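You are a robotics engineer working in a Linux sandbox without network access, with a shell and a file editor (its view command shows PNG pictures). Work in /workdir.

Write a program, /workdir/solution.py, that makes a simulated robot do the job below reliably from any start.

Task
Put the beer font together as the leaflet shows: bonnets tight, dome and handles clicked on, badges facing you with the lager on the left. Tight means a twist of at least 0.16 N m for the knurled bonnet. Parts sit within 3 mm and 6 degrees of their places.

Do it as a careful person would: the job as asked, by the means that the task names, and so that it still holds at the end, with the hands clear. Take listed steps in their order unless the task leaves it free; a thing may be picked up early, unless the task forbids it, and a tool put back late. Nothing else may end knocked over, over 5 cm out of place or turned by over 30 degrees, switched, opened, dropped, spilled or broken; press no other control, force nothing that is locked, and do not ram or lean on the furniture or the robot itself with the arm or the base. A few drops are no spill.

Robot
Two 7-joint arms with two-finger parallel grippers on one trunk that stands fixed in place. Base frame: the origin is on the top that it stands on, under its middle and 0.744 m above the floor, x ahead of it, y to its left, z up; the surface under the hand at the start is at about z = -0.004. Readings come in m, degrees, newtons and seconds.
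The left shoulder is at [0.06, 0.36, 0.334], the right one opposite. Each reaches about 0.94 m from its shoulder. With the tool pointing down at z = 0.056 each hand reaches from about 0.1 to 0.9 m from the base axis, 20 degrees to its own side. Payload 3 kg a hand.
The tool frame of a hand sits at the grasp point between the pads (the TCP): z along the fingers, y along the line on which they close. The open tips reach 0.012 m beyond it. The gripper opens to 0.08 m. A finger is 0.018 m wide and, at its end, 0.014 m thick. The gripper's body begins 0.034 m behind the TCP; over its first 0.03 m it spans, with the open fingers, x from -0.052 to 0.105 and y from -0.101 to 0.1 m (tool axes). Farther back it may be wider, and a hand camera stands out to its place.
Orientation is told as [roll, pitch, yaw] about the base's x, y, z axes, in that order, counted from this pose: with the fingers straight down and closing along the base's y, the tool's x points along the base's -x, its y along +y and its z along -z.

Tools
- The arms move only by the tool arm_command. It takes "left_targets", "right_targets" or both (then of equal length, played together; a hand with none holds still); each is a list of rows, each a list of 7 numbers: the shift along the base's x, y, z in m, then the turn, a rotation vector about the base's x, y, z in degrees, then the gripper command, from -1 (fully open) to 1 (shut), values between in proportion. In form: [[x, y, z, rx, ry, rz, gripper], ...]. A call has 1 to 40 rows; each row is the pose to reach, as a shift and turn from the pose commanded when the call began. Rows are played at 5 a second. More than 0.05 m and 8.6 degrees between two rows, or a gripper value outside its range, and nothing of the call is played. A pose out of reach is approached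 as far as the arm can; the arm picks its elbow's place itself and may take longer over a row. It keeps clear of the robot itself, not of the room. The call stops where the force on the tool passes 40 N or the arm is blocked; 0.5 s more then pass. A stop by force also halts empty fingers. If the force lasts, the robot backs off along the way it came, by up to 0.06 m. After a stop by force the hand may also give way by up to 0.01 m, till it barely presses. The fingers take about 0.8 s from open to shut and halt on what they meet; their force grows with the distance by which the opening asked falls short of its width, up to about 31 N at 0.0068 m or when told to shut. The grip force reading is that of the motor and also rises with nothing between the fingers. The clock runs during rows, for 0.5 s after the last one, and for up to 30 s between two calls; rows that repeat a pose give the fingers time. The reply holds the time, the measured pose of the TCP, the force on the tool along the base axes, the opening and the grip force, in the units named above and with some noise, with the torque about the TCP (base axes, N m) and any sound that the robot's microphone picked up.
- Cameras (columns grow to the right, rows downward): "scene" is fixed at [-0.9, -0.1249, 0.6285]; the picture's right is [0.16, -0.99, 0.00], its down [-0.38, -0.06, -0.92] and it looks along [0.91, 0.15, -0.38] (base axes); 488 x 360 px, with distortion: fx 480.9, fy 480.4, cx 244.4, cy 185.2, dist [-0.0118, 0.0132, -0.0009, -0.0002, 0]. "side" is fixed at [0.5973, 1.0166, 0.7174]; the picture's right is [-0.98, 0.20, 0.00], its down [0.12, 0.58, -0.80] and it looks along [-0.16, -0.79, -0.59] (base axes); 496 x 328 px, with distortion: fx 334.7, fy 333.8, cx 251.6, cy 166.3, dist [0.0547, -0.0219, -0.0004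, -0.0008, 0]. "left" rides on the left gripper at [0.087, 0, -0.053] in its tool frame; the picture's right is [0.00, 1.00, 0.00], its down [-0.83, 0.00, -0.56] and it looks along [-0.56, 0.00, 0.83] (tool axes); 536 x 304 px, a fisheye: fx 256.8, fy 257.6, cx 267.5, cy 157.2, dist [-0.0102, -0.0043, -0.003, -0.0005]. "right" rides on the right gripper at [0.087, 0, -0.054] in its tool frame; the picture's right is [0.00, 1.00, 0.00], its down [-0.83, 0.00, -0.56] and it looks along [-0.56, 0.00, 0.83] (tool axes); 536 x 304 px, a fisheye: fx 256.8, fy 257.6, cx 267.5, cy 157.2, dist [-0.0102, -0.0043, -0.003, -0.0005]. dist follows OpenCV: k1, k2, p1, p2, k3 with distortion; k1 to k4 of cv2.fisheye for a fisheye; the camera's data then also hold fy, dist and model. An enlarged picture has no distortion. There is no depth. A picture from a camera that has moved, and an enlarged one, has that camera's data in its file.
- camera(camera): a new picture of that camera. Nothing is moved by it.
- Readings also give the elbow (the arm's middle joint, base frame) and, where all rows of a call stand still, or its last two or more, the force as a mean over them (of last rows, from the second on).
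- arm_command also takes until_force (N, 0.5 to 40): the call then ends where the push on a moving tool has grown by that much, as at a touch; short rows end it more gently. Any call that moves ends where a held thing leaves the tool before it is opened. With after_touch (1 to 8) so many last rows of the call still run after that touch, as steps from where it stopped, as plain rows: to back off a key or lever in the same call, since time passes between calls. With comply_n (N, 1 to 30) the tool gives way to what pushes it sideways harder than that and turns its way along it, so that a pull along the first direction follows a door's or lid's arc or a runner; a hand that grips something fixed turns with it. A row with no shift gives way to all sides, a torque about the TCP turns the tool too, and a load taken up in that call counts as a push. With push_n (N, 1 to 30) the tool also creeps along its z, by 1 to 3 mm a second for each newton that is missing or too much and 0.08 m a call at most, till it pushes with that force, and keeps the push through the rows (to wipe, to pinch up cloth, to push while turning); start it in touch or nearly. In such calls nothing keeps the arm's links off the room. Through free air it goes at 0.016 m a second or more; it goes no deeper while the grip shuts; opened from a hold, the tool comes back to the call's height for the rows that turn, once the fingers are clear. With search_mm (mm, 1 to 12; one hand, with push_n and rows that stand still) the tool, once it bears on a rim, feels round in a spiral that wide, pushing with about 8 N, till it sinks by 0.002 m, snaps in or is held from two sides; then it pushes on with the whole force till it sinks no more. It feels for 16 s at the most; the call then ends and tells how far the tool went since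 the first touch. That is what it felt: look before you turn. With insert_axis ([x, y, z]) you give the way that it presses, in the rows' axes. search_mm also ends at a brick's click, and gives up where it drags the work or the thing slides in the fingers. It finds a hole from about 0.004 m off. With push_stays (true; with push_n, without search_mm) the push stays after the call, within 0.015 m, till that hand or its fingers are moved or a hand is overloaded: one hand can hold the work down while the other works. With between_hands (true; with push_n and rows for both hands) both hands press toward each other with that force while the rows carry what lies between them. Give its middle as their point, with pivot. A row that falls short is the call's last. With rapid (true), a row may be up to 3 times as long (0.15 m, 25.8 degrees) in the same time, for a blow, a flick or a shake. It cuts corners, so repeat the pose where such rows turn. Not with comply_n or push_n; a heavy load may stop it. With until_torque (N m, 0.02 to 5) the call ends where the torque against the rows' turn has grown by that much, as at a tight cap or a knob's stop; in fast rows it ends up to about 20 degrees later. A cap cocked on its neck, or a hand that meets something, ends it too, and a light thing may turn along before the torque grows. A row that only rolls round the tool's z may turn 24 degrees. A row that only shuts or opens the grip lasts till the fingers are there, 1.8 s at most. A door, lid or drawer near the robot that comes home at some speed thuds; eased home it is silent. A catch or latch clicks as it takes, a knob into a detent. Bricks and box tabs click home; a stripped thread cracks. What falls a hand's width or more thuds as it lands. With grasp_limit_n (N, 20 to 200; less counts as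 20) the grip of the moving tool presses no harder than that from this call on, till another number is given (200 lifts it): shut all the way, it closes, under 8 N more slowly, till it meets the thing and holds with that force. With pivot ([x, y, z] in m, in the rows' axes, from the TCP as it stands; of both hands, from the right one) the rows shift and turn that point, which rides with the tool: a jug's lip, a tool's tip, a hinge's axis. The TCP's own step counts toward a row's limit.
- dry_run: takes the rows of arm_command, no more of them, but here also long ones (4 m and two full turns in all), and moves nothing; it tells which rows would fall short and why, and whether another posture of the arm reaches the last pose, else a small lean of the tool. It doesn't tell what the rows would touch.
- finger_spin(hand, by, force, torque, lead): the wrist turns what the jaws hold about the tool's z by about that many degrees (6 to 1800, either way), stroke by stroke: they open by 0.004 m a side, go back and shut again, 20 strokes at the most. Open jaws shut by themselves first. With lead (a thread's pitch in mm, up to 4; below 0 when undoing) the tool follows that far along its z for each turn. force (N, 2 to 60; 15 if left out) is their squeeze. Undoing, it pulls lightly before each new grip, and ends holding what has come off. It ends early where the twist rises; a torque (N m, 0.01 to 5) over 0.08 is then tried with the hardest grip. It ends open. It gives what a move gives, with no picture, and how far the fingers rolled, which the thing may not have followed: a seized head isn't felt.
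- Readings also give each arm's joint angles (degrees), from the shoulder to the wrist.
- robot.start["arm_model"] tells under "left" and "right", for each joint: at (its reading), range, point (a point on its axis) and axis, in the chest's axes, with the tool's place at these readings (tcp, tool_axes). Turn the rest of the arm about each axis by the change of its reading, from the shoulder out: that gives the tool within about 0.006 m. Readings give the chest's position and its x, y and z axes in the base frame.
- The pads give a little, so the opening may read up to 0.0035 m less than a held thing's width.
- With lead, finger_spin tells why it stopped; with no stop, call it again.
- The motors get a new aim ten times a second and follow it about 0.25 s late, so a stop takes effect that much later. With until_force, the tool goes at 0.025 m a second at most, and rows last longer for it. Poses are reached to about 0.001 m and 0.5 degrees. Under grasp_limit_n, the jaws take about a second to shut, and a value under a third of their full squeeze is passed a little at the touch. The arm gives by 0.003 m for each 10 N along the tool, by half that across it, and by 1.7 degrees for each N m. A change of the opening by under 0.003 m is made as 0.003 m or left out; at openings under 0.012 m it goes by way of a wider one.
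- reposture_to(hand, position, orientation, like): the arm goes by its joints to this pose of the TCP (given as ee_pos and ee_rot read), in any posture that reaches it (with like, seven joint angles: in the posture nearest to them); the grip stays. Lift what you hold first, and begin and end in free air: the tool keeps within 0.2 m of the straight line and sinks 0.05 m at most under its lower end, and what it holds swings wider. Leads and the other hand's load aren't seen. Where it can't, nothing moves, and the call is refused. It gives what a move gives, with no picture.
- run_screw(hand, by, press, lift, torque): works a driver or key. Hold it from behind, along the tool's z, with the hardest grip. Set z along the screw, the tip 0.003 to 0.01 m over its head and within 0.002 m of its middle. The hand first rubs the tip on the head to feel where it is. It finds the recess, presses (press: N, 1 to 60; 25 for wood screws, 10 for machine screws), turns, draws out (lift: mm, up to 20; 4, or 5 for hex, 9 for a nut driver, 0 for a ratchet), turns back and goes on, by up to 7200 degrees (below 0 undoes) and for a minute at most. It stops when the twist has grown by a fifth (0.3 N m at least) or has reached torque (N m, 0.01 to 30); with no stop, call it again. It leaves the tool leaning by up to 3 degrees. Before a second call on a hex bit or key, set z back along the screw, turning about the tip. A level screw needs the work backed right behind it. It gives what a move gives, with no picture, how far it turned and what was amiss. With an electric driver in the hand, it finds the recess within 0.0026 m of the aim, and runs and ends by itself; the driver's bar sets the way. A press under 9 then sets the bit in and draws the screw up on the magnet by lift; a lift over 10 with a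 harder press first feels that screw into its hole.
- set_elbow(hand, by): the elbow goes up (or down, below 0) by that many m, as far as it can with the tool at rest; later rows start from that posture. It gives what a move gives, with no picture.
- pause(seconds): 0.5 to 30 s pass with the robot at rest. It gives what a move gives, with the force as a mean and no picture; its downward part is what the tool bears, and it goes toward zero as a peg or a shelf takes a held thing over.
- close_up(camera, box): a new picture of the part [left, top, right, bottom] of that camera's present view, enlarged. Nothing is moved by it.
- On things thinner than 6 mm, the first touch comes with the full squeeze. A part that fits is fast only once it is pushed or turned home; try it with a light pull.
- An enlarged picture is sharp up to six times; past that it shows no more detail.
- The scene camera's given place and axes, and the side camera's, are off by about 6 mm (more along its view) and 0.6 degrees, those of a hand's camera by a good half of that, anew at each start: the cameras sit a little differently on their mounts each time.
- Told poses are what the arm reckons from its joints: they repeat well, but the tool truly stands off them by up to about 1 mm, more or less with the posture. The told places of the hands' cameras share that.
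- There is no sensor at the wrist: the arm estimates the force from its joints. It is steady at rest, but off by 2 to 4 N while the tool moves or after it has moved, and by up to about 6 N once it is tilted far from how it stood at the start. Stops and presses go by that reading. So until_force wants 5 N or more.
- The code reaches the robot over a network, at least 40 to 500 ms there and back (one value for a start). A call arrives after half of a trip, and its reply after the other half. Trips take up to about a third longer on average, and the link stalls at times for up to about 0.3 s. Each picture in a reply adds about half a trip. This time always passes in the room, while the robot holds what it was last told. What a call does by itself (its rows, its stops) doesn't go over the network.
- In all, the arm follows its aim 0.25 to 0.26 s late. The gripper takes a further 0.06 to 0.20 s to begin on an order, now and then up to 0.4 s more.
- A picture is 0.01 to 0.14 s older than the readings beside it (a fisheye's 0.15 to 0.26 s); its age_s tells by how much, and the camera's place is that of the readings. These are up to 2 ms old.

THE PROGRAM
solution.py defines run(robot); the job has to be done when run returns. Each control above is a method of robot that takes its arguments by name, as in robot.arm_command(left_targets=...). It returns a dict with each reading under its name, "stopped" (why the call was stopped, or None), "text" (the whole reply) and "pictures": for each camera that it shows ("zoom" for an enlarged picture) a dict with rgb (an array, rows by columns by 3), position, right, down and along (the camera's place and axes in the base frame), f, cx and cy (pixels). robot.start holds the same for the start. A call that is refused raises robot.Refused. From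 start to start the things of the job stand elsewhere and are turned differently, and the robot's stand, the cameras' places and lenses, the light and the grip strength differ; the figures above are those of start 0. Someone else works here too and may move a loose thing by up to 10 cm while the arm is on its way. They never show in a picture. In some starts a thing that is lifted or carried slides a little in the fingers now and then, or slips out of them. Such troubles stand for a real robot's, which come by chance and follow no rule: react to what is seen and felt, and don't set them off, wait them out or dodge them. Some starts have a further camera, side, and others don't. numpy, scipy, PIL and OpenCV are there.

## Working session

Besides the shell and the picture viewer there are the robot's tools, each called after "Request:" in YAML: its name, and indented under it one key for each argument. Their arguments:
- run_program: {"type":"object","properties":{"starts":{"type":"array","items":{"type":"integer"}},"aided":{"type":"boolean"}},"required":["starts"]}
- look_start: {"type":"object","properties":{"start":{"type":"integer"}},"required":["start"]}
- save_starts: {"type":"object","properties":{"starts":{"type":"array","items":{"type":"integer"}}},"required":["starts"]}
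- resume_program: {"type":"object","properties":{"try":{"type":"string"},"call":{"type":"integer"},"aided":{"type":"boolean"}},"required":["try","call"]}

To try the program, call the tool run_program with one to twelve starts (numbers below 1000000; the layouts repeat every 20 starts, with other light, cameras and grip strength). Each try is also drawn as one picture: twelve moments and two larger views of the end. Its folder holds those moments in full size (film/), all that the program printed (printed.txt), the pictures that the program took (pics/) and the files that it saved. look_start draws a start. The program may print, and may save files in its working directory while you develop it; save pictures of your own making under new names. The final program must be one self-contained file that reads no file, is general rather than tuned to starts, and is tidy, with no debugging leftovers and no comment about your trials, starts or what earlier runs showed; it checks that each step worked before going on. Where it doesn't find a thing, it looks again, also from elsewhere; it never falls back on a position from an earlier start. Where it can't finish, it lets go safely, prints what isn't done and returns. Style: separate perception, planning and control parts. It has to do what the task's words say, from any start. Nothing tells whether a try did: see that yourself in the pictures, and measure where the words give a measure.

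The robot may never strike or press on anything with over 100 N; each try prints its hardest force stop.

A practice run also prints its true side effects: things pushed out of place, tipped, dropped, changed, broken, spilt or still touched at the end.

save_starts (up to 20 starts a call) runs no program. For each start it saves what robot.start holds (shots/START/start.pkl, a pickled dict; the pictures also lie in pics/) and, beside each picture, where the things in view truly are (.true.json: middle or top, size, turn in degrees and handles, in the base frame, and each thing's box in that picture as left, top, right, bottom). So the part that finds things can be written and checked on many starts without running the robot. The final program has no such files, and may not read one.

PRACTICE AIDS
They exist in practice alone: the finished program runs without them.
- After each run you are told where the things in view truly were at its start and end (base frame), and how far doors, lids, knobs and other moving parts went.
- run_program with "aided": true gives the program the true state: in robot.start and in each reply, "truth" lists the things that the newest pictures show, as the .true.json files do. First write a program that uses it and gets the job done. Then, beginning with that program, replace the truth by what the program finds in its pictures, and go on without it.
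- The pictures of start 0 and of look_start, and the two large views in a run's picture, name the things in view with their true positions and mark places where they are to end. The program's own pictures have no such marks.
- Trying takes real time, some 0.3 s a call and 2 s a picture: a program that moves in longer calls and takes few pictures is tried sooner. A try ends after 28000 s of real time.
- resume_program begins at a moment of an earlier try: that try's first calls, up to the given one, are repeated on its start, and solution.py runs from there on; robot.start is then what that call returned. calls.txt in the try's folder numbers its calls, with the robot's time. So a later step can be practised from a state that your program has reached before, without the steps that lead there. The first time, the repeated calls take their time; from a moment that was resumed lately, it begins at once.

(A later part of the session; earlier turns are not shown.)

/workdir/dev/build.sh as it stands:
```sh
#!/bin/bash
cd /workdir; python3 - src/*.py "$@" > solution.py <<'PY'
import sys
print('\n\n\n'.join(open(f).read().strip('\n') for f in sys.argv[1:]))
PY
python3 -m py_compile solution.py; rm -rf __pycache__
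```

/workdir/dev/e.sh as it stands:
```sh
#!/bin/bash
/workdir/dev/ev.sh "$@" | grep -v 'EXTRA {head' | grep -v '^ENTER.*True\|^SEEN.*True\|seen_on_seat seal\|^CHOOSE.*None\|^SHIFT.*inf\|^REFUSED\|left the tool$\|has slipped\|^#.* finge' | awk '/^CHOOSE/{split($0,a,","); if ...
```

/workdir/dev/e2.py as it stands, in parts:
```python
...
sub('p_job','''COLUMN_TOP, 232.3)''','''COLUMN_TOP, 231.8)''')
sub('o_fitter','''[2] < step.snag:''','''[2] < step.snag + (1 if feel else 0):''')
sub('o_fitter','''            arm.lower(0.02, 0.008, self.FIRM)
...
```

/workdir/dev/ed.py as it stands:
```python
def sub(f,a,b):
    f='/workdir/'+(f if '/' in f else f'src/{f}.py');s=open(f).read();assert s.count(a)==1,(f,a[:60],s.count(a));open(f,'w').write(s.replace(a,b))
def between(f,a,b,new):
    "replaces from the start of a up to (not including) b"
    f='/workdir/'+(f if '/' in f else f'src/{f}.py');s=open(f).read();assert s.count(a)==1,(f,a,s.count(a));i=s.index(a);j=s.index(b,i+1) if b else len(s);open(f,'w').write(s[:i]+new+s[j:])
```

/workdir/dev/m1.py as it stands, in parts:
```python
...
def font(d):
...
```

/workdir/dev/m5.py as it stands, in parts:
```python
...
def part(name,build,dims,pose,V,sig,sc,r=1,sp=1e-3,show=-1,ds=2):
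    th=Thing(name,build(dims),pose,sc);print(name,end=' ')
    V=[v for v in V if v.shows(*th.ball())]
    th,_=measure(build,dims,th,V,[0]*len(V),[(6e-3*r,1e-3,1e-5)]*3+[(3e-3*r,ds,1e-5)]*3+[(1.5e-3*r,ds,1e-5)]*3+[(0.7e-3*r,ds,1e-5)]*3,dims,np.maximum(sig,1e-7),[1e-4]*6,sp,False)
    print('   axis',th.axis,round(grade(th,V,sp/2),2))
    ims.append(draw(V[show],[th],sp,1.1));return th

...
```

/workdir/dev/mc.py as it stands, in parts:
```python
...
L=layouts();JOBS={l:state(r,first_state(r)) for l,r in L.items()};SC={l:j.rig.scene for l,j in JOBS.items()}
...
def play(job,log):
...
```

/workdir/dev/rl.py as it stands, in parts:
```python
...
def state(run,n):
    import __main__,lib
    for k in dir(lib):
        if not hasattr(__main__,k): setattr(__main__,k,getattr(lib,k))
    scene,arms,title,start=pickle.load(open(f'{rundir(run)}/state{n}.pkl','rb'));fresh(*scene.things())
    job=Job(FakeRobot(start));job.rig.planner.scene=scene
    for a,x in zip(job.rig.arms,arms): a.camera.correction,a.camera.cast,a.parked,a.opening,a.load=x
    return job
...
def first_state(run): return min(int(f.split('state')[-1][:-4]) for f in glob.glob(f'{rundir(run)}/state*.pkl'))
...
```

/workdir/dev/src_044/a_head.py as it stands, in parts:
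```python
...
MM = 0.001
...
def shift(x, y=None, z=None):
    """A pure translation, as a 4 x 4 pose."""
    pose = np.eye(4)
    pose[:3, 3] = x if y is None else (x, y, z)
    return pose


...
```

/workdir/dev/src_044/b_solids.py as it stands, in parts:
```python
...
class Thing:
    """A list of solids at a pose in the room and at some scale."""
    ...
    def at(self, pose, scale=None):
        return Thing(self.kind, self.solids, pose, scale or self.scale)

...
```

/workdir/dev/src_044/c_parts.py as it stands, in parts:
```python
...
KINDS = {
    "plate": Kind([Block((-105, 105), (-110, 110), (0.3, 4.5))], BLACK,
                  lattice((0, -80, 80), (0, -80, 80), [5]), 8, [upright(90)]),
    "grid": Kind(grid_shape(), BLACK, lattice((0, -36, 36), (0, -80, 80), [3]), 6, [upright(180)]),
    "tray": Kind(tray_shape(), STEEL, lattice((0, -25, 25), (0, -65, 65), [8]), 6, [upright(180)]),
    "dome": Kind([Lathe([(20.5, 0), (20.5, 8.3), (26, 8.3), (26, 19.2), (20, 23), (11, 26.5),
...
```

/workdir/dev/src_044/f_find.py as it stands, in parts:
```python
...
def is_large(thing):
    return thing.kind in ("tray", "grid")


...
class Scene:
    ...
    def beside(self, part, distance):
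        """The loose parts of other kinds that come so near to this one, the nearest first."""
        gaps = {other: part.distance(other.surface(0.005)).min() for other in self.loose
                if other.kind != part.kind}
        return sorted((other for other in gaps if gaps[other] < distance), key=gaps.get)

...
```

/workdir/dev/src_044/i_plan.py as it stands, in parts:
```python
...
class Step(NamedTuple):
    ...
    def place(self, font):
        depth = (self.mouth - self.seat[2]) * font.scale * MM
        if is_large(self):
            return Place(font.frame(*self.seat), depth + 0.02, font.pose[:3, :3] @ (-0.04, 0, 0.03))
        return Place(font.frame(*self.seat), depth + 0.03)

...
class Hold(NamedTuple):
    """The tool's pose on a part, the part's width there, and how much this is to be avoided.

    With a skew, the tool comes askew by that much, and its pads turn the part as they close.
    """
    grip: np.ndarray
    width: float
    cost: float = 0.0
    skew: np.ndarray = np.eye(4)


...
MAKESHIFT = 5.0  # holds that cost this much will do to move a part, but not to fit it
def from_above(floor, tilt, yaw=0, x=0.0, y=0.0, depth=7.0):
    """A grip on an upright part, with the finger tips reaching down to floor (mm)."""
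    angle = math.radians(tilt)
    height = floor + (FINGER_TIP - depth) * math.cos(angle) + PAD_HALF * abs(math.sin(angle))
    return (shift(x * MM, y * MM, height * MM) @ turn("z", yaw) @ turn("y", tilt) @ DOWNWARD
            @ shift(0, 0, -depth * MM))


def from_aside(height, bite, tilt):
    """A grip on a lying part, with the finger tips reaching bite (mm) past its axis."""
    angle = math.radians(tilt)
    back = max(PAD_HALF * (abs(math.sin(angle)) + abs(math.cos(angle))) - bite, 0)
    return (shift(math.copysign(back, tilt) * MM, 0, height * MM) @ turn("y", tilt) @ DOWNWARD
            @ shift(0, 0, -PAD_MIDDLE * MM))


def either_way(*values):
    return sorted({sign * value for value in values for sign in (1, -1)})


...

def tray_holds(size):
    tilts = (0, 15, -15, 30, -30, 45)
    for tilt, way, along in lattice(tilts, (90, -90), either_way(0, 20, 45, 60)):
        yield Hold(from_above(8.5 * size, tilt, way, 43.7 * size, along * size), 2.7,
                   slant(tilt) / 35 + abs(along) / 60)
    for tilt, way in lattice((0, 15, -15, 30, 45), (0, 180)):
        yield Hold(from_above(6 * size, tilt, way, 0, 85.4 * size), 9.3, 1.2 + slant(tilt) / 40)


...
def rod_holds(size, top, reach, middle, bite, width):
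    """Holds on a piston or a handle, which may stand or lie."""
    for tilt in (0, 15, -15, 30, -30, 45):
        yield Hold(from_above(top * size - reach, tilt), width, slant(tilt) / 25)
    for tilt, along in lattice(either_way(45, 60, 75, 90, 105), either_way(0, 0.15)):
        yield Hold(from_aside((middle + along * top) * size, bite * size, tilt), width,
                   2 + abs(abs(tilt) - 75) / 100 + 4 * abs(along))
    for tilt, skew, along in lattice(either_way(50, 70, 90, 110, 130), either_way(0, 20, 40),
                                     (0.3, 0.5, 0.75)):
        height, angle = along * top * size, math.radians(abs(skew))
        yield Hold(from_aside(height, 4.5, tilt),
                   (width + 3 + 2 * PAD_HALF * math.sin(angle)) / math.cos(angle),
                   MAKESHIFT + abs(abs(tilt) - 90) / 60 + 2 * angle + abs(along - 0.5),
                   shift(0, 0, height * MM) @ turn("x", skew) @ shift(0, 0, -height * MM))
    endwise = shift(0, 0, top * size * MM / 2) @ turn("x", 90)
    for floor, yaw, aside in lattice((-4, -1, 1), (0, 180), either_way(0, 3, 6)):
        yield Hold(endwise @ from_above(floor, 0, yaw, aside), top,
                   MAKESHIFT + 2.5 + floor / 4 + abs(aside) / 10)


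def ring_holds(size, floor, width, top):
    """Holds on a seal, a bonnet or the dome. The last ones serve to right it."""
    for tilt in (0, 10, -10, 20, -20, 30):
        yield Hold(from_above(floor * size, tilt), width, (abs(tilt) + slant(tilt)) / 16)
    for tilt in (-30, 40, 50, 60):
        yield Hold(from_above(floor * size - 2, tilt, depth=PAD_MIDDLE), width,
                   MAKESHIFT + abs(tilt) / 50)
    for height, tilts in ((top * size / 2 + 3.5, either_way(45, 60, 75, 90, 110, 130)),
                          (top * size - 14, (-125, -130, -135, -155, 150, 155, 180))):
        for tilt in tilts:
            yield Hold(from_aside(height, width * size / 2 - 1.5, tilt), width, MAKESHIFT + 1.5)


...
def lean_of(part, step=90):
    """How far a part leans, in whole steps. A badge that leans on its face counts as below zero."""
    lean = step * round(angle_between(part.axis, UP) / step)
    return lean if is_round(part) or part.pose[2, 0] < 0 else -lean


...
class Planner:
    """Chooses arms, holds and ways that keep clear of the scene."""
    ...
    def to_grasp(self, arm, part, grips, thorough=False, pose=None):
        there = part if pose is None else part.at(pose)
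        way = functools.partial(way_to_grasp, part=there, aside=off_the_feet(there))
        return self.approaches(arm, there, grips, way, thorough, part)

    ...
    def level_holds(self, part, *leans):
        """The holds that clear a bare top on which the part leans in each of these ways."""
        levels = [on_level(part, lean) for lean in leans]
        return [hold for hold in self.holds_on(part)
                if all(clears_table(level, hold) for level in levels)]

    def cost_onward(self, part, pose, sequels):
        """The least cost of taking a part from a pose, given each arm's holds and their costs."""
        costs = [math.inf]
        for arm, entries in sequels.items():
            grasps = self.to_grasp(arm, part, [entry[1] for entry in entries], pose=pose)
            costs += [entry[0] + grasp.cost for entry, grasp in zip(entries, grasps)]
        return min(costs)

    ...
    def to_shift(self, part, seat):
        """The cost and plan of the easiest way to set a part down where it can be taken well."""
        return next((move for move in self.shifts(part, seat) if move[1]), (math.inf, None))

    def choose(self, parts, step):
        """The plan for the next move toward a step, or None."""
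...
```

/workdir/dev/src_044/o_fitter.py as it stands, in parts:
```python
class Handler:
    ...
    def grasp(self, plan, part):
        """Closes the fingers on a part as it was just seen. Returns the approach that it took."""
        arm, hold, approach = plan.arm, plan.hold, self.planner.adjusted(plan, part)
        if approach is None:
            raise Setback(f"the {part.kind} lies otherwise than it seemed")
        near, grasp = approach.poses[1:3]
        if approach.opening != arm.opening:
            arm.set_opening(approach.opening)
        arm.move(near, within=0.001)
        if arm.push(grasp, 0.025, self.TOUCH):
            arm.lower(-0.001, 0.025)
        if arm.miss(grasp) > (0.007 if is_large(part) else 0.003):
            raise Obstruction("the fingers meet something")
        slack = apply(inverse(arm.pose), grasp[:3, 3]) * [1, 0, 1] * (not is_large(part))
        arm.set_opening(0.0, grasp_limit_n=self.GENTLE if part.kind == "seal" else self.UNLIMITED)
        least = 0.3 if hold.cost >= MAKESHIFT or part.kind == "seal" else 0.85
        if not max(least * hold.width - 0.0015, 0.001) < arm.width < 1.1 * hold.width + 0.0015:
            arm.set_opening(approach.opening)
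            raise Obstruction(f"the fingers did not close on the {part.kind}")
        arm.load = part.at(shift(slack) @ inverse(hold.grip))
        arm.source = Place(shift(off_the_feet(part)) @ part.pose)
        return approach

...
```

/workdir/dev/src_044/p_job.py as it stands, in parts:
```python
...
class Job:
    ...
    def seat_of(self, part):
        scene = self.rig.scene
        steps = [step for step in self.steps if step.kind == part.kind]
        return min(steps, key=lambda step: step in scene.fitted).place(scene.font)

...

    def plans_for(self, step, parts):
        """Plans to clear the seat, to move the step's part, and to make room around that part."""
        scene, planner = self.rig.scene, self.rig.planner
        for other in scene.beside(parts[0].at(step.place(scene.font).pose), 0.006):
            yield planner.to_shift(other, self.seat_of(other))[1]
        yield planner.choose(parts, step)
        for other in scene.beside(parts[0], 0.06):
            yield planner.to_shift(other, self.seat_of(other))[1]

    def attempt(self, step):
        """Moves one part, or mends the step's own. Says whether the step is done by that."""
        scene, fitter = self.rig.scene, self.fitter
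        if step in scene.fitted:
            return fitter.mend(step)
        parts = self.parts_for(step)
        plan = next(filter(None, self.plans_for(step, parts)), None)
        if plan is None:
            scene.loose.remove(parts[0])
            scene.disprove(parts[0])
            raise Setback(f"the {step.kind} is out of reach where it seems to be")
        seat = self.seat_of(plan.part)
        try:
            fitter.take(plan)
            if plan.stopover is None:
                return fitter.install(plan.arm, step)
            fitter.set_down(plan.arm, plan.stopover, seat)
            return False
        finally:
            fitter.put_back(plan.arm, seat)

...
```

```bash
cd /workdir/dev && python3 - <<'EOF'
from ed import *
sub('i_plan','''    With a skew, the tool comes askew by that much, and its pads turn the part as they close.
''','''    With a skew, the tool comes that much askew or aside, and its pads move the part as they close.
''')
sub('i_plan','''def tray_holds(size):''','''def sweeping(grip, width):
    """Holds for a tight corner: one of the wide open fingers sweeps the part to the middle."""
    for share in either_way(0.5, 1):
        aside = share * (70 - width) / 2
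        yield Hold(grip, width + 2 * abs(aside), MAKESHIFT + 3 + abs(share), shift(0, aside * MM, 0))


def tray_holds(size):''')
EOF
grep -n "def rod_holds" -A62 ../src/i_plan.py | grep -n "size" | head -0; python3 - <<'EOF'
import sys;sys.path.insert(0,'/workdir/dev')
from ed import *
# widths of drawn holds are multiplied by size afterwards
between('i_plan','def sweeping(','def tray_holds','''def sweeping(grip, size, width):
    """Holds for a tight corner: one of the wide open fingers sweeps the part to the middle."""
    for share in either_way(0.5, 1):
        aside = share * (71 - width * size) / 2
        yield Hold(grip, width + 2 * abs(aside) / size, MAKESHIFT + 3 + abs(share),
                   shift(0, aside * MM, 0))


''')
sub('i_plan','''    endwise = shift(0, 0, top''','''    for tilt in (-22, 37, 55):
        yield Hold(from_above(top * size - reach, tilt), width, MAKESHIFT)
    for tilt in either_way(55, 90, 115):
        yield from sweeping(from_aside(top * size / 2, 4.5, tilt), size, width + 3)
    endwise = shift(0, 0, top''')
sub('i_plan','''    for height, tilts in ((top * size / 2''','''    for tilt in (-30, -25, -20, -10, 0, 15, 25, 35, 45):
        yield from sweeping(from_above(floor * size, tilt), size, width)
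    for height, tilts in ((top * size / 2''')
sub('i_plan','''    def cost_onward(''','''    def is_hemmed_in(self, part, fittings):
        """Whether no hand could well get at a part once these fittings are on the font."""
        later = Planner(copy.copy(self.scene), self.arms)
        later.scene.loose = [part, *fittings]
        grips = self.level_holds(part, lean_of(part))
        return all(approach.cost > 10 for some in (grips[:6], grips[6:]) for arm in self.arms
                   for approach in later.to_grasp(arm, part, some, thorough=True))

    def cost_onward(''')
sub('o_fitter','''        least = 0.3 if hold.cost >= MAKESHIFT or part.kind == "seal" else 0.85
        if not max(least * hold.width - 0.0015, 0.001) < arm.width < 1.1 * hold.width + 0.0015:
''','''        exact = hold.cost < MAKESHIFT and part.kind != "seal"
        least = max(0.85 * hold.width - 0.0015, 0.001) if exact else 0.003
        if not least < arm.width < 1.1 * hold.width + 0.0015:
''')
between('p_job','    def plans_for(','    def attempt(','''    def in_the_way(self, step, part):
        """The loose parts that lie on a step's seat, or that the tray and its grid would hem in."""
        scene = self.rig.scene
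        seated = part.at(step.place(scene.font).pose)
        yield from scene.beside(seated, 0.006)
        if is_large(step):
            fittings = [Thing(large.kind, KINDS[large.kind].solids, large.place(scene.font).pose,
                              part.scale) for large in filter(is_large, self.steps)]
            for other in scene.beside(seated, 0.2)[::-1]:
                if not is_large(other) and self.rig.planner.is_hemmed_in(other, fittings):
                    yield other

    def plans_for(self, step, parts):
        """Plans to clear the way, to move the step's part, and to make room around that part."""
        scene, planner = self.rig.scene, self.rig.planner
        for other in self.in_the_way(step, parts[0]):
            yield planner.to_shift(other, self.seat_of(other))[1]
        yield planner.choose(parts, step)
        for other in scene.beside(parts[0], 0.06):
            yield planner.to_shift(other, self.seat_of(other))[1]

''')
EOF
cat > t74.py <<'EOF'
from mc import *
for l in eval(sys.argv[1]):
    job=state(L[l],first_state(L[l]));S=job.rig.scene;t=time.time()
    r=[(x.kind,(x.origin*1e3).round().tolist()) for x in job.in_the_way(job.steps[0],[p for p in S.loose if p.kind=='tray'][0])]
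    print(l,r,f'{time.time()-t:.0f}s',end='; ',flush=True)
    if l==7: log=[];print(play(job,log),log)
EOF
python3 t74.py '[7]' > /tmp/a0 & python3 t74.py '[k for k in L if k!=7]'; wait; cat /tmp/a0
```

```text
0 [] 11s; 1 [] 9s; 2 [] 13s; 3 [] 8s; 4 [('handle', [257.0, 52.0, 5.0]), ('handle', [257.0, 52.0, 5.0])] 16s; 5 [] 9s; 6 [] 8s; 8 [] 10s; 9 [] 13s; 10 [('piston', [344.0, -62.0, 15.0]), ('piston', [344.0, -62.0, 15.0])] 24s; 11 [] 9s; 12 [] 11s; 13 [] 21s; 14 [] 9s; 15 [] 11s; 16 [] 11s; 17 [] 18s; 18 [] 6s; 19 [] 14s; 7 [('seal', [85.0, 241.0, -2.0]), ('seal', [144.0, 257.0, -2.0])] 12s; [] ['seal>(9,11,0)', 'seal>(9,9,0)', 'tray>(0,0,0)', 'tray(0,1,9)', 'drip grid:noway', 'drip grid:noway', 'grid>(1,1,0)', 'piston>(7,1,0)']
```

```bash
cd /workdir/dev && python3 - <<'EOF'
from ed import *
sub('i_plan','''        return all(approach.cost > 10 for some in (grips[:6], grips[6:]) for arm in self.arms
                   for approach in later.to_grasp(arm, part, some, thorough=True))
''','''        return all(approach.cost > 10 for some in (grips[:6], grips) for arm in self.arms
                   for approach in later.to_grasp(arm, part, some, thorough=some is grips))
''')
EOF
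echo 'MAX_SETBACKS=16;MAX_CALLS=1400' > /tmp/lim.py; ./build.sh /tmp/lim.py dev/dbg.py
```

```text
(no output)
```

Request:
run_program:
  starts: [27,47]
  aided: true

```text
start 27: the program ran to its end; ended at 2069 s after 921 calls; force stops 1, the hardest at 40 N; side effects: none; picture: runs/046_start27/film.png
truly, at the start (base frame, m): steel drip tray middle [0.484, 0.401, 0.011], turned -180.0 degrees; black drip grid middle [-0.127, 0.113, 0.009], turned -157.0 degrees; red seat seal middle [0.145, 0.257, 0.003], turned -25.0 degrees; white piston middle [0.277, -0.212, 0.025], turned -170.0 degrees; yellow lager badge middle [0.08, -0.059, 0.04], turned -130.0 degrees; red seat seal middle [0.086, 0.24, 0.003], turned -125.0 degrees; white piston middle [0.139, -0.215, 0.006], turned -127.0 degrees; green cider badge middle [0.012, -0.14, 0.04], turned -130.0 degrees; knurled bonnet middle [0.335, 0.312, 0.007], turned -75.0 degrees; black tap handle middle [0.262, -0.183, 0.011], turned -53.0 degrees; knurled bonnet middle [0.406, 0.188, 0.007], turned -84.0 degrees; black tap handle middle [0.162, -0.131, 0.019], turned -84.0 degrees; copper dome cap middle [0.279, 0.416, 0.013], turned -23.0 degrees; pillar candle middle [0.632, -0.331, 0.17], turned 50.0 degrees; pillar candle middle [0.548, -0.431, 0.162], turned 50.0 degrees; font leaflet middle [0.641, 0.178, 0.126], turned -130.0 degrees
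truly, at the end (base frame, m): steel drip tray middle [0.182, 0.14, 0.018], turned -130.0 degrees; black drip grid middle [0.181, 0.139, 0.033], turned 50.0 degrees; red seat seal middle [0.164, 0.069, 0.199], turned -52.0 degrees; white piston middle [0.247, 0.169, 0.23], turned 151.0 degrees; yellow lager badge middle [0.307, 0.118, 0.251], turned -130.0 degrees; white piston middle [0.164, 0.07, 0.23], turned 18.0 degrees; green cider badge middle [0.224, 0.019, 0.251], turned -130.0 degrees; knurled bonnet middle [0.248, 0.169, 0.219], turned -20.0 degrees; black tap handle middle [0.247, 0.169, 0.275], turned -153.0 degrees; knurled bonnet middle [0.164, 0.069, 0.219], turned -70.0 degrees; black tap handle middle [0.164, 0.07, 0.275], turned -79.0 degrees; copper dome cap middle [0.266, 0.068, 0.252], turned -121.0 degrees; sausage middle [-0.007, -1.102, 0.135]; lighter button middle [0.361, -1.087, 0.154], slid to -0.0 (shut 0.0, open 0.003)
truly, parts that move: lighter button slides from 0 (shut) to 3 (open) mm: -0 at the start, -0 to -0 on the way, -0 at the end
drip tray: stopped (right hand): the held thing left the tool; the commanded pose is now the measured one
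drip tray: done
drip grid: the right arm finds no way
drip grid: done
left seal: done
left piston: done
left bonnet: done
right seal: done
right piston: stopped (left hand): the held thing left the tool; the commanded pose is now the measured one
right piston: the piston lies otherwise than it seemed
right piston: the fingers meet something
right piston: done
right bonnet: done
dome: stopped (left hand): the held thing left the tool; the commanded pose is now the measured one
dome: done
lager badge: done
cider badge: done
left handle: done
right handle: done
The font is put together.

start 47: the program ran to its end; ended at 1745 s after 864 calls; force stops 2, the hardest at 75 N; side effects: none; picture: runs/046_start47/film.png
truly, at the start (base frame, m): steel drip tray middle [0.484, 0.401, 0.011], turned -180.0 degrees; black drip grid middle [-0.127, 0.113, 0.009], turned -157.0 degrees; red seat seal middle [0.145, 0.257, 0.003], turned -25.0 degrees; white piston middle [0.277, -0.212, 0.025], turned -170.0 degrees; yellow lager badge middle [0.08, -0.059, 0.04], turned -130.0 degrees; red seat seal middle [0.086, 0.24, 0.003], turned -125.0 degrees; white piston middle [0.139, -0.215, 0.006], turned -127.0 degrees; green cider badge middle [0.012, -0.14, 0.04], turned -130.0 degrees; knurled bonnet middle [0.335, 0.312, 0.007], turned -75.0 degrees; black tap handle middle [0.262, -0.183, 0.011], turned -53.0 degrees; knurled bonnet middle [0.406, 0.188, 0.007], turned -84.0 degrees; black tap handle middle [0.162, -0.131, 0.019], turned -84.0 degrees; copper dome cap middle [0.279, 0.416, 0.013], turned -23.0 degrees; font leaflet middle [0.641, 0.178, 0.126], turned -130.0 degrees; pillar candle middle [0.632, -0.331, 0.17], turned 50.0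 degrees
truly, at the end (base frame, m): steel drip tray middle [0.18, 0.139, 0.018], turned 50.0 degrees; black drip grid middle [0.181, 0.139, 0.033], turned -130.0 degrees; red seat seal middle [0.164, 0.069, 0.199], turned 91.0 degrees; white piston middle [0.248, 0.169, 0.23], turned 169.0 degrees; yellow lager badge middle [0.308, 0.119, 0.251], turned -130.0 degrees; white piston middle [0.164, 0.07, 0.23], turned -139.0 degrees; green cider badge middle [0.224, 0.019, 0.251], turned -130.0 degrees; knurled bonnet middle [0.248, 0.169, 0.219], turned 90.0 degrees; black tap handle middle [0.248, 0.169, 0.275], turned -154.0 degrees; knurled bonnet middle [0.164, 0.069, 0.219], turned -60.0 degrees; black tap handle middle [0.164, 0.07, 0.275], turned -69.0 degrees; copper dome cap middle [0.266, 0.068, 0.252], turned -133.0 degrees; sausage middle [-0.007, -1.102, 0.135]; lighter button middle [0.361, -1.087, 0.154], slid to -0.0 (shut 0.0, open 0.003)
truly, parts that move: lighter button slides from 0 (shut) to 3 (open) mm: -0 at the start, -0 to -0 on the way, -0 at the end
drip tray: stopped in row 5 (right hand): the held thing left the tool; the commanded pose is now the measured one
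drip tray: stopped in row 4 (left hand): the held thing left the tool; the commanded pose is now the measured one
drip tray: stopped in row 4 (right hand): the force on the tool passed its limit at 75 N (the readings are from after the stop); the commanded pose is now the measured one
drip tray: done
drip grid: the right arm finds no way
drip grid: the right arm finds no way
drip grid: the right arm finds no way
drip grid: done
left seal: done
left piston: done
left bonnet: done
right seal: done
right piston: the piston lies otherwise than it seemed
right piston: done
right bonnet: done
dome: done
lager badge: done
cider badge: done
left handle: done
right handle: done
The font is put together.
```

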